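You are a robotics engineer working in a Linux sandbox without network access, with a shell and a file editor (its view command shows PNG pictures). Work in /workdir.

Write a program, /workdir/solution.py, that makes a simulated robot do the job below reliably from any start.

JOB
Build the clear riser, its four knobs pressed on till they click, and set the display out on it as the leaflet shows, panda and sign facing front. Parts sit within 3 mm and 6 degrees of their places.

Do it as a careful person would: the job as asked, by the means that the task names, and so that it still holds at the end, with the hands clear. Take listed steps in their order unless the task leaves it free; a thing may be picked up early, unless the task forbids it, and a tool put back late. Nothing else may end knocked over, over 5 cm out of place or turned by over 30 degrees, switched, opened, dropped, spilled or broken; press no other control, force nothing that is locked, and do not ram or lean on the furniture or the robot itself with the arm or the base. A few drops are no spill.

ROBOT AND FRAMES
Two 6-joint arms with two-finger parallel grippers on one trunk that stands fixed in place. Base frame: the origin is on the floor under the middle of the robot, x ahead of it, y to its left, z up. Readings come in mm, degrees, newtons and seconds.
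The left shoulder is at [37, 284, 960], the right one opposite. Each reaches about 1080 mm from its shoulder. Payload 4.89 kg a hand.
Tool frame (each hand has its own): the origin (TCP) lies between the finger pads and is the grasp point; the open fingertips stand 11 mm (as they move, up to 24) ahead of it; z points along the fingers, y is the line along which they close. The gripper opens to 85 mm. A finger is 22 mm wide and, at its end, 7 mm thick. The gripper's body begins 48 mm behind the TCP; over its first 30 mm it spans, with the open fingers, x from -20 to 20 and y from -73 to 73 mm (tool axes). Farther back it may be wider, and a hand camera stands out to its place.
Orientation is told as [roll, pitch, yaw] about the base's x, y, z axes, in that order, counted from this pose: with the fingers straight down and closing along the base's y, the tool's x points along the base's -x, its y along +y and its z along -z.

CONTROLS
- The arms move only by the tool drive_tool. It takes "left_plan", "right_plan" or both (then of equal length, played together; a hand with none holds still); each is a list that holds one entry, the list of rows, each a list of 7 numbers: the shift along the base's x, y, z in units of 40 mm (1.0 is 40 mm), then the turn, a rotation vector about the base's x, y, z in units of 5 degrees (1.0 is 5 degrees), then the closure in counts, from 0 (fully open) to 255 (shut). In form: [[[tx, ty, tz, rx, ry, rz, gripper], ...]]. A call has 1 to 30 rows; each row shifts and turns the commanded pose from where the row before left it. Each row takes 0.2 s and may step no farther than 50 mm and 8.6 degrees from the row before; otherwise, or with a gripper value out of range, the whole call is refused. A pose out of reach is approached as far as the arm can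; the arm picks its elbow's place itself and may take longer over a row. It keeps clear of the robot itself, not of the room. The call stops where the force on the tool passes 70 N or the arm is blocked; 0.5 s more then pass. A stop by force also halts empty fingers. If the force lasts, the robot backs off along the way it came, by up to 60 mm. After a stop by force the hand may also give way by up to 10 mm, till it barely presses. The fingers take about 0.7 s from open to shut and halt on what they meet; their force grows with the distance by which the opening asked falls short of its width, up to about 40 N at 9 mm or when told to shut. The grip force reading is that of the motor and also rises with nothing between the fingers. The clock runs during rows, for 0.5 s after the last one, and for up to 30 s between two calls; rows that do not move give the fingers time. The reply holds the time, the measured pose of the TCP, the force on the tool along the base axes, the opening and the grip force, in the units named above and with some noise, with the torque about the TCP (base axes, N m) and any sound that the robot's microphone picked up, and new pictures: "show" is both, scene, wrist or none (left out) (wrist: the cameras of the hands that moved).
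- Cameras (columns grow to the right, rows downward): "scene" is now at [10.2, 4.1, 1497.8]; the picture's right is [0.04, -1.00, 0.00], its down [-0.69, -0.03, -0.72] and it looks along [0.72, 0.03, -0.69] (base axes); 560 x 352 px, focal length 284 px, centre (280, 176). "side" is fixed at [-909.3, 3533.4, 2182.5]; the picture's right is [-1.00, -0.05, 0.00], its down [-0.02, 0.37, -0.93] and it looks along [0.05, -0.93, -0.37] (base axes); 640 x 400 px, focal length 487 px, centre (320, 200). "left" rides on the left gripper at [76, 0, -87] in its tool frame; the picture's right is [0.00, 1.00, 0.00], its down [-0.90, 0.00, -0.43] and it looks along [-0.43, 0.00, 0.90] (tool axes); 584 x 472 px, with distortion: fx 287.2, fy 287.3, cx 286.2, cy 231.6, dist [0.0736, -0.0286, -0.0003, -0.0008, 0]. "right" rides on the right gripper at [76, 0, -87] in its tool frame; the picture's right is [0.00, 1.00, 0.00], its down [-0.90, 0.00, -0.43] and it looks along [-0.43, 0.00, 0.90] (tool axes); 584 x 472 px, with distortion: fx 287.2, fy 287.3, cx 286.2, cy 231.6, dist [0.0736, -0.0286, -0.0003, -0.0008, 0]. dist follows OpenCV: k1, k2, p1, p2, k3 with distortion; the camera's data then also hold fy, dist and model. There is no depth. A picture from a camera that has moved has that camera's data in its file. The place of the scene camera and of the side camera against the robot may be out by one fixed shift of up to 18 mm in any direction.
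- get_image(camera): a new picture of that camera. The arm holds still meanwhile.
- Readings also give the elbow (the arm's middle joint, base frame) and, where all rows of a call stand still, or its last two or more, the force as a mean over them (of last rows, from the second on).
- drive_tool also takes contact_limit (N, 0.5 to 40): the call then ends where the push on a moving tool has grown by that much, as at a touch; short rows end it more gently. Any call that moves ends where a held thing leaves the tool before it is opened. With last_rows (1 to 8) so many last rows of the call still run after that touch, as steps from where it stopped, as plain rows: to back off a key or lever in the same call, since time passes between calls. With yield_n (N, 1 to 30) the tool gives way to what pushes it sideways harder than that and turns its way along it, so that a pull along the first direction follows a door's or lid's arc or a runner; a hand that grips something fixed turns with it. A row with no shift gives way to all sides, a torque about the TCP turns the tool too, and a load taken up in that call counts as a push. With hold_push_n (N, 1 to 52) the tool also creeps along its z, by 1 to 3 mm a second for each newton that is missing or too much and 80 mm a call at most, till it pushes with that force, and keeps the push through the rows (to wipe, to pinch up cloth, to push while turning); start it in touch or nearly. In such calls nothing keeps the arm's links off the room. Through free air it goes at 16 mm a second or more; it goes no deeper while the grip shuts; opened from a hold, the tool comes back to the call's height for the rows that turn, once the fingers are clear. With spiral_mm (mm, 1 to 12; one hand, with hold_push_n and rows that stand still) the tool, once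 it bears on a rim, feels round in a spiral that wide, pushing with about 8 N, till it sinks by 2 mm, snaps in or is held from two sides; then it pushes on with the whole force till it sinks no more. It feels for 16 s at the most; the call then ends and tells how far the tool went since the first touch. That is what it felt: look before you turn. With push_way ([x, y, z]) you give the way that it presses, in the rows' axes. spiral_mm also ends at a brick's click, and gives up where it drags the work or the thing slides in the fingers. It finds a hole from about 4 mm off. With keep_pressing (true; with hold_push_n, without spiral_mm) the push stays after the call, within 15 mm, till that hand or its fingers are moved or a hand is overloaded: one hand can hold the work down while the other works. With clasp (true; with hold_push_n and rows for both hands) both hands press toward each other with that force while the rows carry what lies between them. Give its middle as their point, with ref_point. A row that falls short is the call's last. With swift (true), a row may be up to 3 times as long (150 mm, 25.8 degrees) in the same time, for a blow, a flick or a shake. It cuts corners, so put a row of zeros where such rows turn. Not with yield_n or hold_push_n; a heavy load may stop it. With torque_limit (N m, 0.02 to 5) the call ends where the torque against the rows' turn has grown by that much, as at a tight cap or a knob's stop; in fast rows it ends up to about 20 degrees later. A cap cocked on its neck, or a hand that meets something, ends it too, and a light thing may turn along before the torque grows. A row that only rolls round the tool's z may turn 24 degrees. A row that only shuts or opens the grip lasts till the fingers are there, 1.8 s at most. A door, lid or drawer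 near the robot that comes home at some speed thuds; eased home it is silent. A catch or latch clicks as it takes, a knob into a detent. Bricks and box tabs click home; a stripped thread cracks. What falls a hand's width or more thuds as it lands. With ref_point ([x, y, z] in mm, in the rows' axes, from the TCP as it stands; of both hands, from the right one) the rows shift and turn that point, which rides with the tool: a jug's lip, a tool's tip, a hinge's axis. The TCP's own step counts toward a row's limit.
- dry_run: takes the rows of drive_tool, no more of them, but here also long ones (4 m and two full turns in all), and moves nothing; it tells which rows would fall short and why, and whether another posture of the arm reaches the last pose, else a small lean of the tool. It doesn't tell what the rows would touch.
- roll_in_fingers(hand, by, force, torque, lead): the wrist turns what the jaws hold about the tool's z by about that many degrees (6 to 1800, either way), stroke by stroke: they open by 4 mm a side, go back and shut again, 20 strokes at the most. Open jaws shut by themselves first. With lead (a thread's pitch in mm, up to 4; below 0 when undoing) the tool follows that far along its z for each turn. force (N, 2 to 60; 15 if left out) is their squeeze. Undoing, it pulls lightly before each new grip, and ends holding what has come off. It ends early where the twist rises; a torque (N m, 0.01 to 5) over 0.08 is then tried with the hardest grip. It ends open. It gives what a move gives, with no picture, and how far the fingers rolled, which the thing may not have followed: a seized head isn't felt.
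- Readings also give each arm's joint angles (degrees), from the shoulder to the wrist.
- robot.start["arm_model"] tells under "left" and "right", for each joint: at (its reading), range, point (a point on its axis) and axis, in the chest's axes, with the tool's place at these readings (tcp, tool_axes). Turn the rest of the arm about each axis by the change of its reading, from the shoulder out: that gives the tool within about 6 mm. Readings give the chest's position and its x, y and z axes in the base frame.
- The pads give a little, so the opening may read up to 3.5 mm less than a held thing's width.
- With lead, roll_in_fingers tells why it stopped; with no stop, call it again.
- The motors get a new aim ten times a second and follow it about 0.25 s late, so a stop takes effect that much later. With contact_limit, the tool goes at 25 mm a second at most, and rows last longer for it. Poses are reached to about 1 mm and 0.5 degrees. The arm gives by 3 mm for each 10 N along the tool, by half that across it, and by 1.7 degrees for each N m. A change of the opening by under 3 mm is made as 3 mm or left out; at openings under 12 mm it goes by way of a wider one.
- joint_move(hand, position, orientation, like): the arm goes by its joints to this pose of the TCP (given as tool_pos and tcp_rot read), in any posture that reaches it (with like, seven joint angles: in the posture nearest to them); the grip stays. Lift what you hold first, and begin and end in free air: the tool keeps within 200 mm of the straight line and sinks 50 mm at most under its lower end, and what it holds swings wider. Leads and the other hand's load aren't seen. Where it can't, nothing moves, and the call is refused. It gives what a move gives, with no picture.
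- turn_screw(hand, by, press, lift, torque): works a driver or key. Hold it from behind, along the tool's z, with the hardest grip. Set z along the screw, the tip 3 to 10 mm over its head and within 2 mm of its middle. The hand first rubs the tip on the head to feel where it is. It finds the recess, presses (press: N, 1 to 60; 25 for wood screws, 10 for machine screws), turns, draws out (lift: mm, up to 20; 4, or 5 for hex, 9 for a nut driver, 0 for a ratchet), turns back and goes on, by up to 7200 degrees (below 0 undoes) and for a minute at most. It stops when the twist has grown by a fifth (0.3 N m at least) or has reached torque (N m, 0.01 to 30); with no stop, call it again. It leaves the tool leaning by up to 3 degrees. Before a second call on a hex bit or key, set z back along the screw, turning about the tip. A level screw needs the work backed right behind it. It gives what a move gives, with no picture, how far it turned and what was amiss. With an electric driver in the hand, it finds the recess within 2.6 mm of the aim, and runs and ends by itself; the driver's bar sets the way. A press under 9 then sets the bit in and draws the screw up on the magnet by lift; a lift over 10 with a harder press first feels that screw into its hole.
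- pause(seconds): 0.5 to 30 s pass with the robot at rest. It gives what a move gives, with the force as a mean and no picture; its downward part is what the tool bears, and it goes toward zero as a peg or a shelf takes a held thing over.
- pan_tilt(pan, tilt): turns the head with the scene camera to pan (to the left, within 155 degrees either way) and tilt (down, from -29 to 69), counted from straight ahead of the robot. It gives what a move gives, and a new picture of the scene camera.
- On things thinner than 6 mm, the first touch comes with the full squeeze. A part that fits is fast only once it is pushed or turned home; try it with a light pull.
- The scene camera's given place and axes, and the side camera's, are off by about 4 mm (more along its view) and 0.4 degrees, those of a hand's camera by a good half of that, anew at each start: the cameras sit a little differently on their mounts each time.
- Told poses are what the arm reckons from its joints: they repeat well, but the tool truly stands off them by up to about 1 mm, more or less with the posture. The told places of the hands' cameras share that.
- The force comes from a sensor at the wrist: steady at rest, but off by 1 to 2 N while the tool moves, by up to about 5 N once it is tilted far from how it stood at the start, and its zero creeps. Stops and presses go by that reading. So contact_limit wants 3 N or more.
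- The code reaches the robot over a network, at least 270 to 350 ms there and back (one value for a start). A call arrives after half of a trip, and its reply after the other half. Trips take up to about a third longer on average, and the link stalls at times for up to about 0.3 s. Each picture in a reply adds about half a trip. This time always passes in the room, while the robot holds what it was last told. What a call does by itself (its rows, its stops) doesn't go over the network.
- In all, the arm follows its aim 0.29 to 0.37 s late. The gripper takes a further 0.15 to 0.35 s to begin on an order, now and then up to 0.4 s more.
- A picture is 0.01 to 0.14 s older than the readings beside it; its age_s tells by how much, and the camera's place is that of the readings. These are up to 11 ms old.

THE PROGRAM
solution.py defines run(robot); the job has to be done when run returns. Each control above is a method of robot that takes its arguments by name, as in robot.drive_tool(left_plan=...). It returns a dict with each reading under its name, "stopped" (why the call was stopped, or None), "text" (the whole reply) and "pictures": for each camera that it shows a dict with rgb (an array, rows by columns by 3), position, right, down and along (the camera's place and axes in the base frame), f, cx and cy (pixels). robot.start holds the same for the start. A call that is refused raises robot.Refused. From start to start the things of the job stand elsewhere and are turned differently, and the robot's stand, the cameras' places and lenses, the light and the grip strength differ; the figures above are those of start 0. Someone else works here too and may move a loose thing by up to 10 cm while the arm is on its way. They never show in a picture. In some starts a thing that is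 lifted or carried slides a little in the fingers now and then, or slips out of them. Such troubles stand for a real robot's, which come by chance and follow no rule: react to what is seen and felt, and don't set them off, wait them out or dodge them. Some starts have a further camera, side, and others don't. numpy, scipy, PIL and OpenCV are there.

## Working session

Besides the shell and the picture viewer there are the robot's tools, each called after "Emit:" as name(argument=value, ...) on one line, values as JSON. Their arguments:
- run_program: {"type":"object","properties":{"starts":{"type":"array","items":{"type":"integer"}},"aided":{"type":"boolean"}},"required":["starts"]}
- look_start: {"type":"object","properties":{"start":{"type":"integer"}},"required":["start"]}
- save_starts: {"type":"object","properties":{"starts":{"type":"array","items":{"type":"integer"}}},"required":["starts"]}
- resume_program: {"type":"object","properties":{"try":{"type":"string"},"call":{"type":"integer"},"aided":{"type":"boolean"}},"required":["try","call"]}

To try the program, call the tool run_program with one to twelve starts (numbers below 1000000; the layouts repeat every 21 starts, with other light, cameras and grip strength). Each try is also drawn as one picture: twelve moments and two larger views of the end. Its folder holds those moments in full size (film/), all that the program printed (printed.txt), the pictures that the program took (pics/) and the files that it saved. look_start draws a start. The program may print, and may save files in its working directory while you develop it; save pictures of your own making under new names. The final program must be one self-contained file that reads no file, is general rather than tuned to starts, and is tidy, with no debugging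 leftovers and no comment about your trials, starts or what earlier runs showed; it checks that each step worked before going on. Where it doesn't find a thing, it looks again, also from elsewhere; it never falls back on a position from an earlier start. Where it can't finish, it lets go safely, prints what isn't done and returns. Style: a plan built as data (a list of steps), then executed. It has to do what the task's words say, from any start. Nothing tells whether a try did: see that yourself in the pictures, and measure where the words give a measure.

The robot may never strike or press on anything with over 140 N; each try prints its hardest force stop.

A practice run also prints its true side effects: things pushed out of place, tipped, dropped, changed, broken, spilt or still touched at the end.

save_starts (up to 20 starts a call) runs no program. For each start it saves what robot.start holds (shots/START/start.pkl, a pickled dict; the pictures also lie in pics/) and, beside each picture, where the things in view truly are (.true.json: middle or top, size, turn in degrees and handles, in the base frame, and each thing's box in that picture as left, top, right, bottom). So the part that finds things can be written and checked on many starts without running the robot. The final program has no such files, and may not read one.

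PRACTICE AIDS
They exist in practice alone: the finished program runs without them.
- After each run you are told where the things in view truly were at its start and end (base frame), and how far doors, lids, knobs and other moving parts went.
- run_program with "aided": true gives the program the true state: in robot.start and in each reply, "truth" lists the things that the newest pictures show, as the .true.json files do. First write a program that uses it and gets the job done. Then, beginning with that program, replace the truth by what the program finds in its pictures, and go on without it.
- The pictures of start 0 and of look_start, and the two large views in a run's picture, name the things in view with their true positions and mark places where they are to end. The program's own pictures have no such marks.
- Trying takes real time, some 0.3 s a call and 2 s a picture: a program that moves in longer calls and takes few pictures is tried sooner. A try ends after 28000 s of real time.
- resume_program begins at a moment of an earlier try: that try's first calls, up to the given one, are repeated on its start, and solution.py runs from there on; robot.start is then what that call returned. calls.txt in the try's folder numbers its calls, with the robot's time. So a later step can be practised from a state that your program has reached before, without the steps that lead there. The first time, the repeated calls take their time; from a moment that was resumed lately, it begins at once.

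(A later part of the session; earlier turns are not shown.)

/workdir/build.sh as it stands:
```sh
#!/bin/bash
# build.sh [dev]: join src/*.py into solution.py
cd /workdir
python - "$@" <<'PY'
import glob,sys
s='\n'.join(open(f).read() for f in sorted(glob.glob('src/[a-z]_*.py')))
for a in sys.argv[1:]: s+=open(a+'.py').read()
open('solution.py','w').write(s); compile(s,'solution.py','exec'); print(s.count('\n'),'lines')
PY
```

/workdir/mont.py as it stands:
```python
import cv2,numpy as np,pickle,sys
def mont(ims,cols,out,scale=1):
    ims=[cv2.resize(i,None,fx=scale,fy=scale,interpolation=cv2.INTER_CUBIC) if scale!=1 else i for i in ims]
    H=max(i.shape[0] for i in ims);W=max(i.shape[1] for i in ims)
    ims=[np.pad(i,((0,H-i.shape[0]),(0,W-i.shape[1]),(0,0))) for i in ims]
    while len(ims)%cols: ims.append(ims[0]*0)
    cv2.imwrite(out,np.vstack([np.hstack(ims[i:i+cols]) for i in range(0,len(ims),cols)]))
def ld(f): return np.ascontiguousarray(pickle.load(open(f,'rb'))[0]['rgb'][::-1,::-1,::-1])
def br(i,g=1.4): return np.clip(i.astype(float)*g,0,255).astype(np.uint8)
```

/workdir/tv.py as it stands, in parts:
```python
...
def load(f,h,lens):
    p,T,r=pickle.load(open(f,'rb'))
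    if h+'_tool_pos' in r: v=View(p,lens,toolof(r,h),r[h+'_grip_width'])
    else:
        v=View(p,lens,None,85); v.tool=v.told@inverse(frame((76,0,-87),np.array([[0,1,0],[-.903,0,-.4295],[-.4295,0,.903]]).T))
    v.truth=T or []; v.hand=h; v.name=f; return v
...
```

```bash
cd /workdir && cat src/g_job.py
```

```text
# ------------------------------------------------------------------------------------- the job

OVERVIEW = {1: [(620, 480, 0), (830, 420, -8), (700, 150, -3)],
            -1: [(720, -450, -3), (830, -200, -8), (620, -80, 0)]}
# Where along the deck the camera looks, from how far, and the tool's yaw and pitch.
CALIBRATION = [(110, 260, -70, 0), (110, 185, -40, 8), (-80, 185, -40, -8), (-80, 260, 20, 0),
               (-80, 185, 70, 8), (110, 185, 70, -8), (110, 260, 130, 0), (20, 200, 140, -12)]
HIGH = TABLE + 170                              # the fingers pass over any loose thing from here
SHALLOW = ["knob", "truffle", "dish", "deck"]   # these cannot hang much lower in the fingers


class Failure(Exception):
    """The job cannot go on."""


class Job:
    """The robot's skills, and what it knows."""

    def __init__(self, robot):
        self.hands = {1: Hand(robot, "left", 1), -1: Hand(robot, "right", -1)}
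        self.scene, self.first_views = Scene(), []
        self.placed, self.clicked = {}, set()

    # ---- moving about

    def travel(self, hand, goal, gap=25):
        """Bring the hand, with what it holds, over the goal and clear of everything."""
        body = np.vstack([gripper_skin(round(opening)) for opening in (hand.opening, hand.asked)])
        if hand.held:
            load = thing_skin(hand.held.shape)
            body = np.vstack([body, np.c_[apply(inverse(hand.grasp), load[:, :3]), load[:, 3]]])
        carried = self.scene.riders(hand.held) if hand.held else []
        relief = Relief([thing for thing in self.scene.things if thing not in carried])
        path = relief.route(hand.side, hand.tool, goal, body, gap)
        hand.go(path[:2] + path[3::2] + path[-1:], 20 if hand.held else 49)

    def park(self, hand):
        rest = tool_pose((630, 520 * hand.side, 1060), (0, 0, 0))
        if length(place_of(hand.tool) - place_of(rest)) > 10:
            self.travel(hand, rest)

    def use(self, side):
        """The hand of this side, once the other one is out of its way."""
        self.park(self.hands[-side])
        return self.hands[side]

    def view_from(self, hand, pose):
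        self.travel(hand, pose)
        return hand.look()

    def overview(self, side):
        hand = self.use(side)
        return [self.view_from(hand, tool_pose((x, y, 1080), (0, pitch, 0)))
                for x, y, pitch in OVERVIEW[side]]

    def look_around(self, point, distance, pitch, yaws):
        """Views of a point from several sides."""
        busy = [side for side, hand in self.hands.items() if hand.held]
        hand = self.use(busy[0] if busy else 1 if point[1] > 0 else -1)
        if not busy:
            hand.asked = OPEN
        return [self.view_from(hand, vantage(point, distance, (0, pitch, yaw))) for yaw in yaws]

    # ---- finding things

    def survey(self):
        views = self.first_views = []
        for side, hand in self.hands.items():
            views += self.overview(side)
            hand.lens.grey = balance(views[-3:])
        self.scene.sides = ConvexHull(table_outline(views)).equations
        self.scene.things = [Thing(kind, frame(), lost=True) for kind in INVENTORY]
        for thing in self.scene.things:
            thing.lost = not self.scene.discover(thing, views)

    def list_parts(self):
        """Add the posts, which stand in their rack, and the sign, which stands in its holder."""
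        rack, holder = self.scene.one("rack"), self.scene.one("sign in holder")
        front = 0 if holder.pose[0, 1] > 0 else 180
        self.scene.things += [Thing("sign", holder.pose @ level(0, 0, 6, front), holder, 12)]
        self.scene.things += [Thing("post", rack.pose @ level(x, y, 5), rack, 13)
                              for x, y in RACK_HOLES]

    def lookouts(self, last):
        """Ever more views in which to search, each with how far from the last place to do so."""
        if self.scene.inland(last) > -50:
            yield self.look_around(last, 330, -5, (-60, 0, 60)), 220
        yield self.overview(1) + self.overview(-1), np.inf
        for y, x in product((-420, -140, 140, 420), (700, 950)):
            yield self.look_around(np.array([x, y, TABLE]), 330, -10, (-100, 100)), np.inf

    def search(self, thing):
        """Look for a lost thing: on the seats that it may still be on, around where it was,
        and then all over the table."""
        last, mistaken = thing.centre * (1, 1, 0) + TABLE * Z, []
        for hand in self.hands.values():
            if hand.tool[2, 3] < HIGH:
                self.travel(hand, raised(hand.tool, HIGH - hand.tool[2, 3]))
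        for seat in thing.seats:
            near = length(place_of(seat.pose)[:2] - last[:2]) < 100
            if near and (seat.rim or thing.kind not in PORTABLE):
                seat.receive(thing)
                views = self.look_around(thing.centre, 190 + thing.shape.radius / 2, -15, (-50, 50))
                if thing.on:
                    self.see(thing.on, *views)
                if self.sits(thing, views):
                    return
        for views, within in self.lookouts(last):
            for _ in range(3):
                if not self.scene.discover(thing, views, rests_of(thing), last, within, mistaken):
                    break
                mistaken.append(thing.centre)
                if self.examine(thing):
                    return
        raise Failure(f"the {thing.kind} is nowhere to be seen")

    def examine(self, thing):
        """Whether close views from all round show the thing; they tell how it rests."""
        thing.lost = False
        distance = min(130 + 2 * thing.shape.radius, 330)
        views = self.look_around(thing.centre, distance, -18, (-120, -40, 40, 120))
        thing.lost = not self.scene.identify(thing, views)
        return not thing.lost

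    def sits(self, thing, views):
        """Whether the views show the thing on the seat that it was given."""
        seat = thing.pose
        thing.lost = not self.scene.confirm(thing, views)
        if thing.rim and thing.kind != "deck":
            thing.pose = seat
        return not thing.lost

    def see(self, thing, *views):
        """Update the pose of a thing that should be in the views."""
        if not self.scene.confirm(thing, views):
            thing.lose()
            raise Setback(f"the {thing.kind} is not where it was")

    def glance(self, hand, base):
        """Update the pose of what is under the hand, from higher up if too little of it shows."""
        here, view = hand.tool, hand.look()
        if not self.scene.confirm(base, [view]):
            view = self.view_from(hand, raised(here, 110))
            self.see(base, view)
            self.travel(hand, here, 16)
        return view

    def measure(self, thing, hand):
        """Look at both ends of the plinth or of the deck."""
        ends = apply(thing.pose, [(-110, 20, 20), (110, 20, 20)])
        views = [self.view_from(hand, vantage(end, 270, (0, -5, 0))) for end in ends]
        self.see(thing, *views)
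        thing.measured = True
        return views

    def calibrate(self, side):
        deck, hand = self.scene.one("deck"), self.use(side)
        middle = deck.centre * (1, 1, 0) + TABLE * Z
        views = [self.view_from(hand, vantage(middle + side * along * Y, far, (0, pitch, -side * yaw)))
                 for along, far, yaw, pitch in CALIBRATION]
        self.scene.sharpen(deck, views, (12, 8, 5))
        if calibrate(deck, views, self.scene.without(deck)) > 0.5:
            hand.lens.error = np.zeros(7)
            deck.lose()
            raise Setback("the pictures of the deck disagree")

    def review(self):
        """Go over the first pictures again, now that the cameras are known better."""
        for view in self.first_views:
            view.correct()
        for thing in self.scene.without(self.scene.one("deck")):
            if thing.on is None:
                self.scene.confirm(thing, self.first_views)

    # ---- taking, carrying and setting down

    def plan(self, thing, goal):
        group = self.scene.riders(thing)
        others = self.scene.without(*group)
        before = Relief(others if thing.kind == "plinth" else others + group)
        return choose_move(thing, goal, before, Relief(others), handles(thing.kind, thing.rest))

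    def take(self, thing, move):
        hand = self.use(move.side)
        hand.asked, planned = move.opening, thing.pose
        self.travel(hand, planned @ move.grasp)
        seen = thing.on if thing.rim and thing.kind != "deck" else thing
        self.glance(hand, seen)
        if length(place_of(thing.pose) - place_of(planned)) > 12 \
                or angle_between(thing.pose, planned) > 12:
            raise Setback(f"the {thing.kind} has moved")
        grip = thing.pose @ move.grasp
        if hand.lower(grip, limit=6) > 2.5:
            thing.lose()
            raise Setback(f"the fingers met something above the {thing.kind}")
        hand.move_fingers(move.handle.width - move.handle.squeeze)
        if abs(hand.opening - move.handle.width) > min(move.handle.squeeze - 1.3, 3.5):
            hand.move_fingers(move.opening)
            self.travel(hand, hand.tool)
            thing.lose()
            raise Setback(f"the fingers did not close on the {thing.kind} as they should")
        miss = inverse(grip) @ hand.tool
        hand.grasp = move.grasp @ frame(place_of(miss) * (1, 0, 1))
        hand.held, hand.handle, hand.tries = thing, move.handle, 0
        if seen.kind == "sign in holder":
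            seen.kind = "holder"
        thing.seats = [thing.seat]
        thing.attach(None)
        thing.rim, thing.measured = 0, False
        return hand

    def release(self, hand):
        hand.held = None
        hand.move_fingers(hand.opening + hand.handle.gap)
        self.travel(hand, hand.tool)

    def insert(self, hand, goal, rim):
        """Lower the held thing into its hole or onto its peg."""
        def home():
            return hand.tool[2, 3] - (goal @ hand.grasp)[2, 3] < 3

        def sink():
            hand.lower(goal @ hand.grasp, rim + 8)
            if not home():
                hand.press(8)
            return home()

        if sink():
            return
        # It has missed, or it has slid down in the fingers: a touch beside the seat tells which.
        hand.rise(rim + 6)
        beside = frame(6 * hand.tool[:3, 1] + rim * Z) @ goal
        slid = max(hand.lower(beside @ hand.grasp, 45), 0)
        hand.grasp = raised(hand.grasp, slid)
        hand.rise(6)
        if not sink():
            hand.press(10, spiral_mm=5)
        if not home():
            raise Setback(f"the {hand.held.kind} does not go down into its place")

    def set_down(self, hand, seat):
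        """Bring the held thing to the seat, let go of it there and look at it."""
        thing = self.use(hand.side).held
        self.travel(hand, seat.pose @ hand.grasp, 16 if thing.kind in SHALLOW else 38)
        if thing.kind == "deck":
            refine([thing], [hand.look()], [], [2, 2, 8, 3, 3, 2], (14, 8, 4, 2))
            hand.grasp = inverse(thing.pose) @ hand.tool
        elif seat.base:
            self.glance(hand, seat.base)
        hand.clicked = False
        if seat.rim:
            self.insert(hand, seat.pose, seat.rim)
        else:
            hand.lower(seat.pose @ hand.grasp, 10)
        if hand.clicked:
            self.clicked.add(thing)
        seat.receive(thing)
        self.release(hand)
        if not self.check(hand, thing):
            raise Setback(f"the {thing.kind} is not where it was put")

    def check(self, hand, thing):
        """Whether a thing that the hand has just let go of is where it should be."""
        if thing.on is None:
            return self.examine(thing)
        if thing.kind != "sign":
            return self.sits(thing, [self.glance(hand, thing.on)])
        view = self.view_from(hand, vantage(thing.centre, 190, (0, -20, yaw_of(thing.pose) + 90)))
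        if self.sits(thing, [view]) and not lettered(thing, view):
            thing.pose = thing.pose @ about(Z, 180)
        return not thing.lost

    def deliver(self, hand):
        """Set the held thing down: on its goal or, after two tries, back where it came from;
        failing that too, on whatever is under it."""
        thing, choice = hand.held, hand.tries // 2
        hand.tries += 1
        if choice < len(thing.seats):
            self.set_down(hand, thing.seats[choice])
            return
        height = apply(thing.pose, thing.shape.points)[:, 2].min() - TABLE
        hand.lower(raised(hand.tool, -height))
        self.release(hand)
        thing.lost = True

    def carry(self, thing, move, seat):
        hand = self.take(thing, move)
        thing.seats.insert(0, Seat(seat.base, seat.place @ move.spin, seat.rim))
        self.deliver(hand)

    def transfer(self, thing, seat):
        """Move the thing to the seat if that can be done at once, else to a spot on the way.
        A thing that has fallen over is first stood up, if it can stand."""
        fallen = thing.rest != "upright" and "upright" in thing.shape.rests
        move = None if fallen else self.plan(thing, seat.pose)
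        if move is None:
            move, seat = self.relay(thing, None if fallen else seat.pose)
        elif thing.kind == "deck":
            self.measure(seat.base, self.use(move.side))
        self.carry(thing, move, seat)

    def relay(self, thing, goal=None, reserved=()):
        """A move to a free spot on the table, and that spot. The thing ends upright if it can,
        and within reach of the goal if one is set."""
        near = thing.centre if goal is None else place_of(goal)
        spots = list(islice(self.scene.free_spots(thing, near, reserved), 10))
        rests = sorted((rest for rest in thing.shape.rests if rest != "upside down"),
                       key=lambda rest: rest == thing.rest != "upright")
        for rest, spot, yaw in product(rests[:1] if thing.rest == "upright" else rests,
                                       spots, (-90, 0, 90, 180)):
            seat = Seat(None, level(*spot, yaw) @ thing.shape.resting(rest))
            move = self.plan(thing, seat.pose)
            waiting = Thing(thing.kind, seat.pose)
            seat.receive(waiting)
            if move and (goal is None or self.plan(waiting, goal)):
                return move, seat
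        raise Failure(f"there is no way to take the {thing.kind}")

    # ---- making room

    def slide(self, thing, goals, costs):
        """Drag the thing over the table to the cheapest goal, or clear one thing from its way."""
        share = np.linspace(0, 1, 25)
        index, bulge_x, bulge_y = grid(range(len(goals)), (0, -40, 40), (0, -50, 50, -100, 100))
        places = np.linspace(place_of(thing.pose), place_of(goals[index]), 25, axis=1)
        places += np.c_[bulge_x, bulge_y, 0 * index][:, None] * np.sin(np.pi * share)[:, None]
        yaws = yaw_of(thing.pose) + np.outer(wrap(yaw_of(goals[index]) - yaw_of(thing.pose)), share)
        paths = frame(places) @ about(Z, yaws)
        others, blocked = self.scene.in_the_way(thing, paths[:, 2:], 7)
        movable = np.array([other.kind in PORTABLE and other.on is None for other in others])
        cost = costs[index] + np.hypot(bulge_x, bulge_y) / 60 + blocked @ np.where(movable, 3, 100)
        cost += 0.7 * self.scene.in_the_way(thing, paths[:, -1:], 25)[1].sum(1)
        best = cost.argmin()
        path, blockers = paths[best], list(compress(others, blocked[best] & movable))
        if (blocked[best] & ~movable).any():
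            raise Failure(f"there is no room to slide the {thing.kind}")
        if blockers:
            swept = [Thing(thing.kind, pose) for pose in path[::3]]
            self.carry(blockers[0], *self.relay(blockers[0], reserved=swept))
            return
        move = self.plan(thing, path[-1])
        if move is None:
            raise Failure(f"there is no way to take the {thing.kind}")
        hand = self.take(thing, move)
        thing.seats = []
        drift = place_of(thing.pose) - place_of(path[0])
        hand.go(frame(np.outer(1 - share, drift))[1:] @ path[1:] @ hand.grasp, 12)
        self.release(hand)
        thing.pose = level(*thing.pose[:2, 3], TABLE, yaw_of(thing.pose))
        self.see(thing, self.view_from(hand, raised(hand.tool, 70)))

    # ---- the steps; those that return False have done a part of their work and are called again

    def park_deck(self):
        deck = self.scene.one("deck")
        yaw = -90 if deck.pose[0, 1] > 0 else 90
        spare = self.scene.inland(place_of(deck.pose) * X) - (30 if yaw < 0 else 42)
        if abs(spare) < 6 and abs(yaw_of(deck.pose) - yaw) < 2.5:
            return True
        sideways = np.arange(-60, 61, 20)
        self.slide(deck, level(deck.pose[0, 3] - spare, deck.pose[1, 3] + sideways, TABLE, yaw),
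                   abs(sideways) / 40)
        return False

    def draw_plinth(self):
        plinth, deck = self.scene.one("plinth"), self.scene.one("deck")
        x = deck.pose[0, 3] + (182 if deck.pose[0, 1] > 0 else 165)
        ys = np.arange(-60, 141, 10)
        self.slide(plinth, level(x, ys, TABLE, -90), ((ys - 55) / 55) ** 2)
        return abs(plinth.pose[0, 3] - x) < 10 and abs(yaw_of(plinth.pose) + 90) < 5

    def gauge(self, kind):
        self.measure(self.scene.one(kind), self.use(1))

    def put(self, kind, base, place, rim):
        seat = Seat(self.scene.one(base), level(*place), rim)
        taken = [thing for key, thing in self.placed.items() if key != (kind, place)]
        thing = min((thing for thing in self.scene.all(kind) if thing not in taken),
                    key=lambda thing: length(thing.centre - place_of(seat.pose)))
        if not seat.holds(thing):
            self.transfer(thing, seat)
            return False
        self.placed[kind, place] = thing
        return True

    def press_knob(self, place):
        knob = self.placed["knob", place]
        if knob in self.clicked:
            return
        relief = Relief(self.scene.without(knob))
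        move = choose_move(knob, knob.pose, relief, relief, [KNOB_TOP])
        if move is None:
            raise Failure("there is no way to reach the knob")
        hand = self.use(move.side)
        hand.asked, hand.clicked = 0, False
        self.travel(hand, knob.pose @ move.grasp)
        self.glance(hand, knob.on)
        if abs(hand.lower(raised(knob.pose @ move.grasp, -6), 14) - 6) > 4:
            raise Setback("the fingertips do not bear on the knob")
        for force in (20, 35, 50):
            reached = hand.press(force, 2)
            if hand.clicked:
                break
        self.travel(hand, hand.tool)
        if not hand.clicked and reached < 46:
            raise Setback("the knob has not clicked")

    def look_over(self, steps):
        """Look at everything on the deck again, and go through these steps once more."""
        deck = self.scene.one("deck")
        views = self.measure(deck, self.use(1 if self.hands[1].tool[1, 3] < 400 else -1))
        for thing in self.scene.riders(deck)[1:]:
            self.see(thing, *views)
        return all(step.action(self, *step.details) for step in steps)

    def finish(self):
        for hand in self.hands.values():
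            self.park(hand)

    # ---- keeping at it

    def recover(self):
        """Find again what is lost, and set down what is still held."""
        for thing in self.scene.things:
            if thing.lost:
                self.search(thing)
        for hand in self.hands.values():
            if hand.held:
                self.deliver(hand)

    def attempt(self, step):
        for _ in range(20):
            try:
                self.recover()
                if step.action(self, *step.details) in (None, True):
                    return
            except Setback as setback:
                print(f"{step.title}: {setback}; trying again")
        raise Failure("too many attempts")

    def give_up(self):
        """Put back what is held and move the hands clear."""
        for hand in self.hands.values():
            hand.tries = max(hand.tries, 2)
            while hand.held and hand.tries < 8:
                with suppress(Setback):
                    self.deliver(hand)
        with suppress(Setback):
            self.finish()


@dataclass(frozen=True)
class Step:
    title: str
    action: object
    details: tuple = ()


def put(title, kind, base, at, height, rim=0):
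    return Step(title, Job.put, (kind, base, (*at, height), rim))


POST_FOOT = 7
LOOSE_KNOB = POST_FOOT + SHOULDER + DECK_TOP + 1.4
DISPLAY = [
    *[put(f"set the {kind} on its mark", kind, "deck", MARKS[kind], DECK_TOP)
      for kind in ("green tub", "red tub", "dish", "panda")],
    *[put(f"lay truffle {n} in the dish", "truffle", "dish", (0, y), DISH_FLOOR)
      for n, y in enumerate((29, 0, -29), 1)],
]
PLAN = [
    Step("find the parts", Job.survey),
    Step("count the posts and the sign", Job.list_parts),
    Step("calibrate the right camera", Job.calibrate, (-1,)),
    Step("calibrate the left camera", Job.calibrate, (1,)),
    Step("place the parts more exactly", Job.review),
    Step("slide the deck to the table's edge", Job.park_deck),
    Step("draw the plinth within reach", Job.draw_plinth),
    Step("measure the plinth", Job.gauge, ("plinth",)),
    *[put(f"stand post {n} in the plinth", "post", "plinth", at, POST_FOOT, rim=13)
      for n, at in enumerate(POST_HOLES, 1)],
    put("stand the sign in its slot", "sign", "plinth", SLOT, PLINTH_TOP, rim=12),
    *[put(f"set the {colour} tin in its socket", f"{colour} tin", "plinth", at, 6, rim=14)
      for colour, at in SOCKETS.items()],
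    put("lay the deck on the posts", "deck", "plinth", (0, 35.5), POST_FOOT + SHOULDER, rim=15),
    *[put(f"set knob {n} on its post", "knob", "plinth", at, LOOSE_KNOB, rim=8.5)
      for n, at in enumerate(POST_HOLES, 1)],
    *[Step(f"press knob {n} till it clicks", Job.press_knob, ((*at, LOOSE_KNOB),))
      for n, at in enumerate(POST_HOLES, 1)],
    Step("measure the deck", Job.gauge, ("deck",)),
    *DISPLAY,
    Step("look the display over", Job.look_over, (DISPLAY,)),
    Step("move the hands clear", Job.finish),
]


def run(robot):
    job = Job(robot)
    for index, step in enumerate(PLAN):
        try:
            job.attempt(step)
        except Failure as failure:
            job.give_up()
            print(f"Stopped: {failure}. Not done:", "; ".join(step.title for step in PLAN[index:]))
            return
    print("The riser is built and the display is set out.")
```

```bash
cd /workdir && cat lg.sh pr.sh; ls; ls runs 2>/dev/null | tail -30; cat x5.py; cat dev.py
```

```text
#!/bin/bash
# lg.sh run 'from regex' nlines [all]
f=/workdir/runs/$1/log.txt
if [ -z "$4" ]; then sed -n "/$2/,\$p" $f | grep -v '  #' | head -$3 | cut -c1-190; else sed -n "/$2/,\$p" $f | head -$3 | cut -c1-230; fi | sed 's/  */ /g; s/^ //'
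#!/bin/bash
for d in /workdir/runs/$1_start*; do echo "== ${d##*/}"; grep -E 'PRINT|Trace|Error' $d/log.txt | sed 's/; trying again//; s/Not done.*//; s/ PRINT//' | awk '{t=$1; $1=""; if ($0!=p) {if (n>1) print "   x" n; print t, substr($0,1,120); n=1} else n++; p=$0} END {if (n>1) print "   x" n}'; done
ba.py
ba2.py
base.py
build.sh
cal0.pkl
cal0b.pkl
dev.py
drop.py
dump.py
e1.py
e2.py
ed.py
ex.py
f2.py
f3.py
f4.py
fit.py
id014.pkl
kin.py
lens010.pkl
lg.py
lg.sh
m1.py
m2.py
m3.py
meas.py
mont.py
ortho.py
pics
pr.sh
r1.py
r2.py
r3.py
r4.py
rs.py
runs
sh.py
shots
shp.py
solution.py
src
src_010
src_013
src_015
start0
t1.py
t10.py
t11.py
t12.py
t13.py
t14.py
t15.py
t2.py
t3.py
t4.py
t5.py
t6.py
t7.py
t8.py
t9.py
tumb.py
tv.py
v
worlds.pkl
x1.py
x2.py
x3.py
x4.py
x5.py
011_start1
011_start4
012_start0
013_start0
013_start3
013_start5
013_start7
014_start0
014_start6
014_start7
015_start0
015_start1
015_start13
015_start16
015_start2
015_start3
016_start1
016_start13
016_start2
016_start3
017_start1
017_start14
017_start16
017_start18
017_start2
017_start21
017_start4
017_start9
018_start0
019_start0

def _probe(job):
    dish = job.scene.one('dish'); hand = job.use(-1); job.examine(dish); hand.asked = 20
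    def tool(x, y, h, turn, w=20): return dish.pose @ level(x, y, h + fingertip(w), turn) @ DOWN
    turn = min((90, 270), key=lambda t: abs(posture(-1, tool(0, 0, 10, t))[1]))
    job.travel(hand, tool(0, 0, 10, turn)); hand.move_fingers(20); sign = 1
    for y, h in ((0, 17), (0, 14), (0, 12), (0, 10), (0, 8.5), (0, 7), (0, 5.5), (29, 12), (29, 8.5), (29, 5.5)):
        hand.go([tool(0, y, 45, turn)]); job.scene.confirm(dish, [hand.look()]); p0 = dish.pose; sign = -sign
        hand.go([tool(0, y, h, turn)], 10); hand.go([tool(9 * sign, y, h, turn)], 2); at = place_of(inverse(p0) @ hand.tool)
        hand.go([tool(0, y, h, turn)], 3); hand.go([tool(0, y, 45, turn)], 10); job.scene.confirm(dish, [hand.look()])
        moved = apply(inverse(p0) @ dish.pose, [(0, y, 0)])[0]
        _log('PLAY', y, 'tip %.1f' % (at[2] - fingertip(20)), 'w', hand.opening, 'tool %.1f dish %.1f' % (at[0], moved[0]), 'wall - thickness %.1f' % (abs(at[0] - moved[0]) + hand.opening / 2), 'turn %.1f' % yaw_of(inverse(p0) @ dish.pose))
PLAN[5:] = [Step('probe', _probe)]


# ======================= development hook (not part of the final program)
import pickle as _pk, time as _time, traceback as _tb, builtins as _bi, os as _os
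np.set_printoptions(precision=1, suppress=True, linewidth=220)
_LOG = open('log.txt', 'w'); _S = dict(n=0, t=0, pic=0, job=None, truth=[], hist=[])
def _log(*a): _bi.print('%6.1f' % _S['t'], *a, file=_LOG, flush=True)
def print(*a): _log('PRINT', *a); _S['hist'].append(' '.join(map(str, a))[:110])
_NAMES = {'sign in holder': 'sign', 'holder': 'rest', 'rack': 'block'}
def _err(thing):
    c = [o for o in _S['truth'] if _NAMES.get(thing.kind, thing.kind).split()[-1] in o['name']]
    if thing.kind != 'rack': c = [o for o in c if 'block' not in o['name'] and ('rest' not in o['name']) == (thing.kind != 'holder')]
    if not c: return 'no truth'
    m = apply(thing.pose, [thing.shape.middle if thing.kind != 'sign in holder' else (0, 0, 36)])[0]
    o = min(c, key=lambda o: length(o['centre'] - m)); r = thing.shape.repeat
    return 'err %s yaw %.1f tilt %.1f/%s' % (m - o['centre'], ((yaw_of(thing.pose) - o['yaw'] + r / 2) % r - r / 2) * (r > 15), tilt_of(thing.pose), o.get('tilt'))
class _Spy:
    def __init__(s, r): s.r = r; s.start = r.start
    def __getattr__(s, name):
        def call(**kw):
            _S['n'] += 1
            if _S['n'] > _S.get('budget', 1100): raise RuntimeError('call budget')
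            rep = getattr(s.r, name)(**kw)
            _S['t'] = rep.get('t', _S['t'])
            if name == 'get_image': _S['truth'] = rep.get('truth') or []
            elif name == 'drive_tool':
                h = 'left' if 'left_plan' in kw else 'right'; rows = np.array(kw[h + '_plan'][0])
                extra = [l for l in rep['text'].split('\n') if not l.startswith(('t:', 'left', 'right', 'chest', 'head'))]
                _log('  #%d' % _S['n'], h[0], len(rows), 'd', rows[:, :3].sum(0) * 40, 'g', int(rows[0, 6]), {k: v for k, v in kw.items() if 'plan' not in k and k != 'push_way'} or '',
                     '->', rep[h + '_tool_pos'], 'F', rep[h + '_contact_force'], 'w', rep[h + '_grip_width'], rep[h + '_grasp_force'], ' | '.join(extra).replace('the force on the tool changed by as much as was asked; the commanded pose now lies on the row\'s line, as far along as the tool got', 'TOUCH').replace(' (left hand)', '').replace(' (right hand)', '')[:300])
            return rep
        return call
def _wrap(cls, name, after=None, before=None):
    f = getattr(cls, name)
    def g(*a, **k):
        t0 = _time.process_time()
        if before: before(*a, **k)
        r = f(*a, **k)
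        if after: after(r, _time.process_time() - t0, *a, **k)
        return r
    setattr(cls, name, g)
def _state():
    j = _S['job']
    return [(t.kind, t.pose, j.scene.things.index(t.on) if t.on else None, t.rest, t.lost, (t.rim, t.measured, [(_ix(s.base), s.place, s.rim) for s in t.seats])) for t in j.scene.things]
def _ix(t): return _S['job'].scene.things.index(t) if t else None
def _looked(v, dt, hand):
    import sys
    _S['pic'] += 1; j = _S['job']; fr = sys._getframe(2); tag = fr.f_code.co_name
    while tag in ('view_from', 'look_around', 'glance') or '<' in tag: fr = fr.f_back; tag = fr.f_code.co_name
    name = 'p%03d_%s_%s' % (_S['pic'], tag, hand.name[0]); _log('  look', name, ('held ' + _err(hand.held)) if hand.held else '')
    p = dict(v.picture); p['rgb'] = cv2.imencode('.png', p['rgb'])[1]
    _pk.dump(dict(picture=p, tool=hand.tool, opening=hand.opening, error=hand.lens.error, grey=hand.lens.grey, truth=_S['truth'], things=_state(), step=_S.get('step'), call=_S['n'],
                  sides=j.scene.sides if j.scene else None, held=j.scene.things.index(hand.held) if hand.held else None, grasp=hand.grasp, asked=hand.asked,
                  lenses={h.name[0]: (h.lens.error, h.lens.grey) for h in j.hands.values()}, placed={k: j.scene.things.index(t) for k, t in j.placed.items()},
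                  handle=hand.handle and vars(hand.handle), clicked=[_ix(t) for t in j.clicked]), open(name + '.pkl', 'wb'))
_wrap(Hand, 'look', _looked)
_wrap(Matcher, 'likeness', lambda r, dt, m, *a: _S.update(like=r))
_wrap(Scene, 'sharpen', lambda r, dt, *a: _S.setdefault('fits', []).append(r))
_wrap(Scene, 'confirm', lambda r, dt, s, t, v: _log('  confirm', t.kind, r, 'n %d share %.2f like %.2f' % (*max(_S['fits'], key=lambda f: f[0]), _S.get('like', 0)), place_of(t.pose), '%.1f' % yaw_of(t.pose), _err(t)), lambda *a: _S.update(fits=[]))
_wrap(Scene, 'identify', lambda r, dt, s, t, *a: _log('  identify', t.kind, r, t.rest, place_of(t.pose), '%.1f' % yaw_of(t.pose), _err(t), '%.1fs' % dt))
_wrap(Scene, 'discover', lambda r, dt, s, t, *a, **k: _log('  discover', t.kind, r, t.rest, 'like %.2f' % _S.get('like', 0), place_of(t.pose), '%.1f' % yaw_of(t.pose), _err(t) if len(a) > 1 else '', '%.1fs' % dt))
_refine = refine
def refine(things, views, others, spread, *a):
    p0 = things[0].pose; r = _refine(things, views, others, spread, *a)
    if spread[2]: _log('  refine', things[0].kind, 'n %d share %.2f' % r, 'change', place_of(things[0].pose) - place_of(p0), Rotation.from_matrix(things[0].pose[:3, :3] @ p0[:3, :3].T).as_rotvec(degrees=True), _err(things[0]))
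    return r
def _planned(m, dt, j, t, goal):
    f = lambda T: 'lean %.0f roll %.0f spare %.0f' % (tilt_of(T @ DOWN), posture(m.side, T)[1], posture(m.side, T)[0])
    m and _log('  plan', t.kind, t.rest, place_of(t.pose), '->', place_of(goal), '%s c%.1f w%.0f o%.0f | %s | %s' % ('LR'[m.side < 0], m.cost, m.handle.width, m.opening, f(t.pose @ m.grasp), f(goal @ m.spin @ m.grasp)) if m else None, '%.1fs' % dt)
_wrap(Job, 'plan', _planned)
_wrap(Job, 'attempt', None, lambda j, s: (_S.update(job=j, step=s.title), _log('STEP', s.title, 'call', _S['n'])))
_calibrate = calibrate
def calibrate(*a):
    r = _calibrate(*a); _log('  calibrated %.2f' % r, np.round(a[1][0].lens.error, 2).tolist(), place_of(a[0].pose), '%.2f' % yaw_of(a[0].pose)); return r
_run = run
def run(robot):
    try: _run(_Spy(robot))
    except Exception: _log(_tb.format_exc()); _bi.print(_tb.format_exc()[-900:])
    _log('END cpu %.0f' % _time.process_time(), 'calls', _S['n'], 'pics', _S['pic'])
    _pk.dump(_state(), open('end.pkl', 'wb')); _bi.print(len(_S['hist']) - 1, 'setbacks;', _S['hist'][-1:])
```

```bash
cd /workdir && ./lg.sh 017_start2 'STEP lay truffle 1' 26 all; echo; ./lg.sh 017_start9 'STEP lay truffle 1' 62 all | tail -42; grep PLAY runs/019_start0/log.txt
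```

```text
1000.9 STEP lay truffle 1 in the dish call 377
1000.9 plan truffle upright [ 754.1 -347.7 740. ] -> [ 807.6 -135.1 854. ] R c2.3 w21 o36 | lean 0 roll 10 spare 230 | lean 0 roll 11 spare 109 0.6s
1007.1 #378 r 20 d [ -84.3 -288.1 -176.3] g 146 -> [753.7, -347.2, 807.9] F [1.0, 0.8, 0.1] w 36.4 0.1 
1007.1 look p096_take_r 
1007.1 confirm truffle True n 41 share 0.80 like 0.70 [ 754.5 -346.6 740. ] 0.0 err [-0.5 1.4 -0.2] yaw -0.0 tilt 0.0/0
1009.0 #380 r 2 d [0.8 0.6 0. ] g 146 -> [754.7, -347.2, 808.1] F [0.6, 0.8, 0.5] w 36.4 0.0 
1011.7 #381 r 9 d [ -0.2 0.6 -39.3] g 146 {'contact_limit': 6} -> [754.5, -346.2, 768.4] F [0.5, 0.7, -0.3] w 36.4 0.0 
1014.2 #382 r 4 d [0. 0. 0.] g 198 -> [754.5, -346.2, 768.5] F [0.9, 0.9, -0.4] w 21.3 18.4 
1019.0 #383 r 18 d [ 53. 211.1 146. ] g 198 -> [807.2, -134.5, 914.9] F [0.9, 1.2, 0.0] w 21.3 18.5 
1019.0 look p097_set_down_r held err [-0.6 0.5 0.2] yaw -0.0 tilt 0.2/0
1019.0 confirm dish True n 74 share 0.95 like 0.97 [ 836.2 -134.4 850. ] 90.0 err [-0.8 0.6 0. ] yaw -0.0 tilt 0.0/0
1021.0 #385 r 2 d [-0.1 0.1 0. ] g 198 -> [807.2, -134.8, 915.0] F [0.9, 1.1, -0.3] w 21.3 17.8 
1024.8 #386 r 13 d [ -0.1 0.4 -34.5] g 198 {'contact_limit': 4} -> [807.5, -134.2, 882.6] F [1.3, 0.1, 0.4] w 21.3 17.7 stopped in row 13: TOUCH
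1031.3 #387 r 4 d [0. 0. 0.] g 181 -> [807.5, -134.2, 882.7] F [1.2, -0.2, 0.2] w 23.5 0.1 
1033.4 #388 r 4 d [ 0. 0. 44.7] g 181 -> [807.0, -134.5, 927.2] F [0.2, 0.8, -0.8] w 23.5 0.2 
1033.4 look p098_check_r 
1033.4 confirm dish True n 25 share 0.39 like 0.41 [ 857.3 -131.1 850. ] 76.9 err [ 21.3 3.9 -44. ] yaw -13.1 tilt 0.0/0
1033.4 confirm truffle True n 16 share 0.34 like 0.82 [ 832.4 -135.8 854. ] 1.9 err [ 24.4 -0.8 -44.2] yaw -0.0 tilt 0.0/0
1033.4 plan truffle upright [ 832.4 -135.8 854. ] -> [ 829.1 -124.5 854. ] R c23.0 w21 o25 | lean 15 roll 95 spare 106 | lean 15 roll 22 spare 25 0.3s
1038.6 #390 r 16 d [25.5 -3. -2.5] g 180 -> [833.4, -136.4, 925.5] F [-0.1, 0.1, -2.2] w 23.5 0.1 
1038.6 look p099_take_r 
1038.6 confirm truffle True n 17 share 0.36 like 0.47 [ 832.8 -137.6 854. ] 1.9 err [ -0.2 -5.6 -43.2] yaw -0.0 tilt 0.0/15
1040.7 #392 r 2 d [-0.6 -2.9 0. ] g 180 -> [832.4, -140.0, 924.8] F [-0.2, 0.8, -1.5] w 23.5 0.0 
1043.2 #393 r 10 d [ 0.4 0.7 -40. ] g 180 {'contact_limit': 6} -> [833.3, -139.3, 899.7] F [0.6, 0.5, -1.1] w 24.4 0.1 stopped in row 8: TOUCH
1043.2 PRINT lay truffle 1 in the dish: the fingers met something above the truffle; trying again
1045.1 #394 r 4 d [ 0. 0. 25.] g 180 -> [832.3, -139.2, 924.6] F [0.5, 0.8, -1.1] w 24.4 0.1 

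1035.7 #396 r 16 d [ 117.3 -363.1 -112.9] g 146 -> [926.4, -336.3, 811.3] F [0.3, 1.5, 0.3] w 36.4 0.0 
1035.7 look p092_take_r 
1035.7 confirm truffle True n 49 share 0.91 like 0.79 [ 929.4 -337.7 740. ] 0.0 err [ 0.4 -0.7 -0.2] yaw -0.0 tilt 0.0/0
1037.8 #398 r 2 d [ 0.9 -0.2 0. ] g 146 -> [927.2, -336.7, 810.9] F [0.2, 1.5, 0.3] w 36.4 0.0 
1040.7 #399 r 9 d [ 0.1 0.2 -39.8] g 146 {'contact_limit': 6} -> [926.9, -336.6, 771.1] F [0.4, 1.5, 0.6] w 36.4 0.1 
1043.1 #400 r 4 d [0. 0. 0.] g 198 -> [926.9, -336.4, 771.2] F [0.6, 1.3, 0.4] w 22.0 17.5 
1050.3 #401 r 30 d [-91.4 363.3 148.9] g 198 -> [835.1, 26.4, 920.5] F [0.3, 0.8, -0.6] w 22.0 18.1 
1051.5 #402 r 1 d [0. 0. 0.] g 198 -> [835.2, 26.1, 920.4] F [0.3, 0.8, -0.4] w 22.0 17.9 
1051.5 look p093_set_down_r held err [ 0.9 0.3 -0.1] yaw -0.0 tilt 0.6/1
1051.5 confirm dish True n 73 share 0.70 like 0.89 [838.6 27.1 850. ] 90.3 err [0.6 0.1 0. ] yaw -0.7 tilt 0.0/0
1053.7 #404 r 2 d [0.6 1. 0. ] g 198 -> [835.7, 27.6, 920.1] F [0.2, 0.9, -0.3] w 22.0 17.8 
1057.6 #405 r 13 d [ 0.1 -0.5 -36.9] g 198 {'contact_limit': 4} -> [836.2, 26.5, 885.4] F [0.8, 0.9, 0.5] w 22.0 18.0 stopped in row 13: TOUCH
1060.5 #406 r 4 d [0. 0. 0.] g 179 -> [836.1, 26.5, 885.9] F [0.4, 0.6, 0.7] w 22.0 1.3 
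1062.5 #407 r 4 d [ 0. 0. 39.2] g 179 -> [836.0, 26.5, 924.5] F [0.4, 0.9, -0.2] w 22.0 1.3 
1062.5 look p094_check_r 
1062.5 confirm dish True n 78 share 0.65 like 0.67 [835.4 26.5 850. ] 90.5 err [-2.6 -0.5 0. ] yaw -0.5 tilt 0.0/0
1062.5 confirm truffle False n 15 share 0.34 like -0.02 [835.4 26.5 854. ] 30.5 err [24.4 0.5 -0.2] yaw 0.0 tilt 0.0/0
1062.5 PRINT lay truffle 2 in the dish: the truffle is not where it was put; trying again
1068.2 #409 r 19 d [-206. -546.5 135.5] g 179 -> [630.5, -519.8, 1059.6] F [-0.2, 1.4, 0.5] w 22.0 1.3 
1073.1 #410 l 17 d [ 163.7 -420.9 -77.7] g 0 -> [793.8, 99.3, 981.4] F [1.1, -0.2, 0.5] w 85.2 0.1 
1073.1 look p095_lookouts_l 
1077.2 #412 l 12 d [-42.3 -72.8 -37.9] g 0 -> [751.6, 26.2, 943.3] F [-0.1, 0.4, 0.1] w 85.2 0.0 
1077.2 look p096_lookouts_l 
1081.3 #414 l 12 d [ 41.9 -72.4 0.2] g 0 -> [793.5, -45.6, 943.6] F [0.5, 0.1, 0.3] w 85.2 0.1 
1081.3 look p097_lookouts_l 
1081.3 discover truffle False upright like -0.02 [835.4 26.5 854. ] 30.5 err [24.4 0.5 -0.2] yaw 0.0 tilt 0.0/0 0.3s
1086.9 #416 l 18 d [-173.5 525.6 136.4] g 0 -> [620.2, 480.6, 1080.2] F [1.0, -0.5, 0.0] w 85.2 0.0 
1086.9 look p098_overview_l 
1090.4 #418 l 9 d [209.8 -60.6 -0.2] g 0 -> [830.1, 419.5, 1079.7] F [0.5, -0.3, 0.3] w 85.2 0.1 
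1090.4 look p099_overview_l 
1094.1 #420 l 10 d [-130.1 -269.5 0.3] g 0 -> [700.1, 149.8, 1080.3] F [0.6, 0.2, 0.6] w 85.2 0.1 
1094.1 look p100_overview_l 
1098.4 #422 l 13 d [-70.1 370.2 -20.3] g 0 -> [629.6, 520.7, 1059.7] F [0.4, -0.4, 0.0] w 85.2 0.1 
1100.9 #423 r 7 d [89.5 69.8 20.4] g 179 -> [719.4, -450.0, 1080.1] F [-0.5, 1.5, 0.1] w 22.0 0.8 
1100.9 look p101_overview_r 
1104.5 #425 r 10 d [110.6 250. -0.1] g 179 -> [829.9, -199.4, 1080.4] F [-0.1, 1.1, 0.4] w 22.0 1.3 
1104.5 look p102_overview_r 
1108.0 #427 r 9 d [-209.9 119.4 -0.4] g 179 -> [619.9, -80.5, 1080.2] F [0.1, 0.9, 0.7] w 22.0 1.6 
1108.0 look p103_overview_r 
1108.0 discover truffle True lying 0 like 0.62 [1083.5 -175.4 751.1] -63.7 err [207.8 196. 0.6] yaw 0.0 tilt 93.0/0 1.1s
1117.5 #429 r 28 d [ 269.9 -115.1 -267.2] g 0 -> [890.2, -195.9, 812.6] F [-0.2, 1.6, 1.6] w 84.8 0.1 heard: thud, thud
1117.5 look p104_examine_r 
 154.9 PLAY 0 tip 17.7 w 19.5 tool -9.7 dish -1.0 wall - thickness 18.5 turn 0.1
 165.7 PLAY 0 tip 13.5 w 19.5 tool 8.7 dish 0.8 wall - thickness 17.7 turn -0.1
 176.6 PLAY 0 tip 12.4 w 19.5 tool -9.1 dish -2.6 wall - thickness 16.2 turn 0.1
 187.6 PLAY 0 tip 9.7 w 19.5 tool 9.1 dish 2.0 wall - thickness 16.8 turn -0.1
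 198.4 PLAY 0 tip 8.5 w 19.5 tool -8.9 dish -1.5 wall - thickness 17.2 turn 0.2
 209.2 PLAY 0 tip 7.2 w 19.5 tool 8.2 dish 1.5 wall - thickness 16.5 turn -0.2
 219.9 PLAY 0 tip 4.7 w 19.5 tool -8.6 dish -2.0 wall - thickness 16.4 turn 0.5
 230.8 PLAY 29 tip 12.0 w 19.5 tool 8.6 dish 2.5 wall - thickness 15.9 turn -1.1
 241.5 PLAY 29 tip 8.5 w 19.5 tool -8.4 dish -2.1 wall - thickness 16.0 turn 0.6
 252.2 PLAY 29 tip 5.3 w 19.5 tool 8.9 dish 1.1 wall - thickness 17.6 turn -0.3
```

```bash
cd /workdir && cat tv.py | head -60; cat rs.py; python - <<'E'
import pickle,cv2,numpy as np
ims=[]
for f in ['017_start2/p097_set_down_r','017_start2/p098_check_r','017_start9/p093_set_down_r','017_start9/p094_check_r']:
    d=pickle.load(open('runs/'+f+'.pkl','rb')); im=cv2.imdecode(d['picture']['rgb'],1)[...,::-1]
    im=(255*(im/255.)**0.5).astype(np.uint8)
    ims.append(cv2.resize(im[60:260,205:395],None,fx=2.6,fy=2.6,interpolation=cv2.INTER_CUBIC))
cv2.imwrite('v/a.png',np.vstack([np.hstack(ims[:2]),np.hstack(ims[2:])]))
E
```

```text
"""offline helpers"""
import glob,pickle,time,sys
for _f in sorted(glob.glob('/workdir/src/[a-z]_*.py')): exec(compile(open(_f).read(),_f,'exec'))
from mont import mont,br
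np.set_printoptions(precision=1,suppress=True,linewidth=190)
def toolof(r,h): return frame(r[h+'_tool_pos'],Rotation.from_euler('xyz',r[h+'_tcp_rot'],degrees=True).as_matrix()@np.diag([-1.,1,-1]))
def load(f,h,lens):
    p,T,r=pickle.load(open(f,'rb'))
    if h+'_tool_pos' in r: v=View(p,lens,toolof(r,h),r[h+'_grip_width'])
    else:
        v=View(p,lens,None,85); v.tool=v.told@inverse(frame((76,0,-87),np.array([[0,1,0],[-.903,0,-.4295],[-.4295,0,.903]]).T))
    v.truth=T or []; v.hand=h; v.name=f; return v
def survey_views(d,pat='s[012]'):
    L={'left':Lens(),'right':Lens()}; V=[]
    for h in L:
        vs=[load(f,h,L[h]) for f in sorted(glob.glob(f'{d}/{pat}{h[0]}.pkl'))]; L[h].grey=balance(vs); V+=vs
    return V,L
def draw(v,things,g=1.3,k=1,hid=False):
    im=br(v.picture['rgb'][...,::-1],g).copy()
    if hid: m=v.hidden(); im[m&~(cv2.erode(m.astype(np.uint8),np.ones((3,3)))>0)]=(255,0,255)
    if k!=1: im=cv2.resize(im,None,fx=k,fy=k,interpolation=cv2.INTER_CUBIC)
    for t in things:
        P=contour(v,[t])[0]
        for u in ((v.project(P)+.5)*k-.5).round().astype(int):
            if 0<=u[0]<im.shape[1] and 0<=u[1]<im.shape[0]: im[u[1],u[0]]=(255,255,0)
    return im[::-1,::-1].copy()
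def crop(v,t,size=200,g=1.4,things=None,kmax=5):
    uv=v.project(apply(t.pose,t.shape.points)); m=(uv.max(0)+uv.min(0))/2; k=min(kmax,(size-10)/(np.ptp(uv,axis=0).max()+10)); c=size/2
    im=br(cv2.warpAffine(v.picture['rgb'][...,::-1],np.array([[-k,0,c+k*m[0]],[0,-k,c+k*m[1]]]),(size,size),flags=cv2.INTER_CUBIC),g).copy()
    for o in things or [t]:
        P=contour(v,[o])[0]
        for p in (c-k*(v.project(P)-m)).round().astype(int):
            if 0<=p.min() and p.max()<size: im[p[1],p[0]]=(255,255,0)
    return im
DIRS=sorted(glob.glob('/workdir/runs/005_start*')+glob.glob('/workdir/runs/007_start*'),key=lambda d:int(d.split('start')[1])%21)
class Shot:
    def __init__(s,f):
        d=pickle.load(open(f,'rb')); s.__dict__.update(d); s.name=f
        d['picture']['rgb']=cv2.imdecode(d['picture']['rgb'],1)
        s.view=View(d['picture'],Lens(d['error'],d['grey']),d['tool'],d['opening'])
        s.scene=Scene(); s.scene.sides=d['sides']
        T=[Thing(k,p,lost=l) for k,p,o,r,l,pl in d['things']]
        for t,e in zip(T,d['things']): t.attach(T[e[2]] if e[2] is not None else None); t.rest=e[3]; t.rim,t.measured=e[5][:2] if e[5] else (0,False)
        s.scene.things=s.things=T; s.held=T[d['held']] if d['held'] is not None else None
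def shots(run,*nums): return [Shot(glob.glob(f'/workdir/runs/{run}/p{n:03d}_*.pkl')[0]) for n in nums]
def sheet(S,cols=3,out='v/a.png',k=1,marks=True,g=1.3):
    ims=[]
    for s in S:
        im=draw(s.view,[t for t in s.things if not t.lost] if marks else [],g=g,k=k); cv2.putText(im,s.name.split('runs/')[1][:-4],(4,14),0,.45,(0,255,255)); ims.append(im)
    mont(ims,cols,out)
"""rs.py RUN PICTURE [extra ...]: dev build that restores the job's state of that picture; prints the call to resume at"""
import sys,glob,pickle,base64,os,re
run,n=sys.argv[1],int(sys.argv[2]); f=glob.glob(f'/workdir/runs/{run}/p{n:03d}_*.pkl')[0]
d=pickle.load(open(f,'rb'))
st={k:d.get(k) for k in ('things','sides','held','grasp','step','placed','handle','asked','lenses','clicked')}; st['hand']=f[-5]
os.system('./build.sh dev')
open('solution.py','a').write('''
import base64 as _b64
_ST = _pk.loads(_b64.b64decode(%r))
def _restore(robot):
    robot.start = robot.pause(seconds=0.5); job = Job(robot); _S['job'] = job; job.scene.sides = _ST['sides']
    T = job.scene.things = [Thing(k, p, lost=l) for k, p, o, r, l, pl in _ST['things']]
    at = lambda i: None if i is None else T[i]
    for t, e in zip(T, _ST['things']):
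        t.attach(at(e[2])); t.rest = e[3]
        if e[5]: t.rim, t.measured, t.seats = *e[5][:2], [Seat(at(b), p, r) for b, p, r in e[5][2]]
        elif t.on: t.rim = {'post': 13, 'sign': 12, 'deck': 15, 'knob': 8.5}.get(t.kind, 14 * ('tin' in t.kind))
    for h in job.hands.values():
        h.lens.error, h.lens.grey = _ST['lenses'][h.name[0]]; h.asked = h.opening
        if h.name[0] == _ST['hand'] and _ST['held'] is not None:
            h.held, h.grasp, h.asked, h.handle = T[_ST['held']], _ST['grasp'], _ST['asked'], Handle(**_ST['handle'])
    job.placed = {k: T[i] for k, i in (_ST['placed'] or {}).items()}; job.clicked = {T[i] for i in _ST['clicked'] or []}
    return job
def _extra(job, robot): pass
def _run(robot):
    job = _restore(robot)
    if _extra(job, robot): return
    for step in PLAN[[s.title for s in PLAN].index(_ST['step']):]:
        try: job.attempt(step)
        except Failure as f: job.give_up(); print('Stopped', f); return
    print('done')
'''%base64.b64encode(pickle.dumps(st)).decode()+''.join(open(a+'.py').read() for a in sys.argv[3:]))
print('resume at call',d['call'],d['step'])
```

View /workdir/v/a.png

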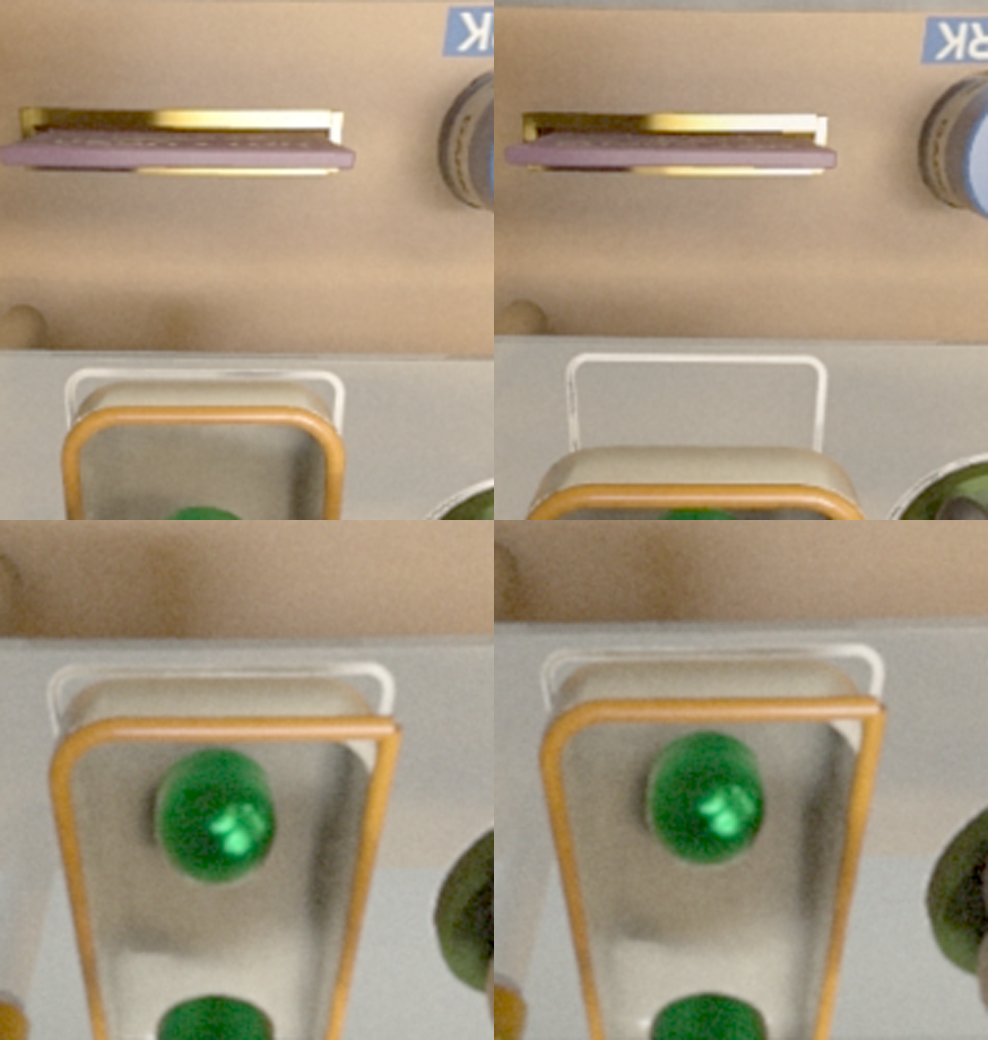

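```bash
cd /workdir && python - <<'E'
import pickle,cv2,numpy as np
ims=[]
for f in ['017_start2/p097_set_down_r','017_start2/p098_check_r','017_start9/p093_set_down_r','017_start9/p094_check_r']:
    d=pickle.load(open('runs/'+f+'.pkl','rb')); im=cv2.imdecode(d['picture']['rgb'],1)[::-1,::-1,::-1]
    im=(255*(im/255.)**0.45).astype(np.uint8)
    ims.append(cv2.resize(im[80:250,215:385],None,fx=2.6,fy=2.6,interpolation=cv2.INTER_CUBIC))
cv2.imwrite('v/a.png',np.vstack([np.hstack(ims[:2]),np.hstack(ims[2:])]))
E
```

```text
(no output)
```

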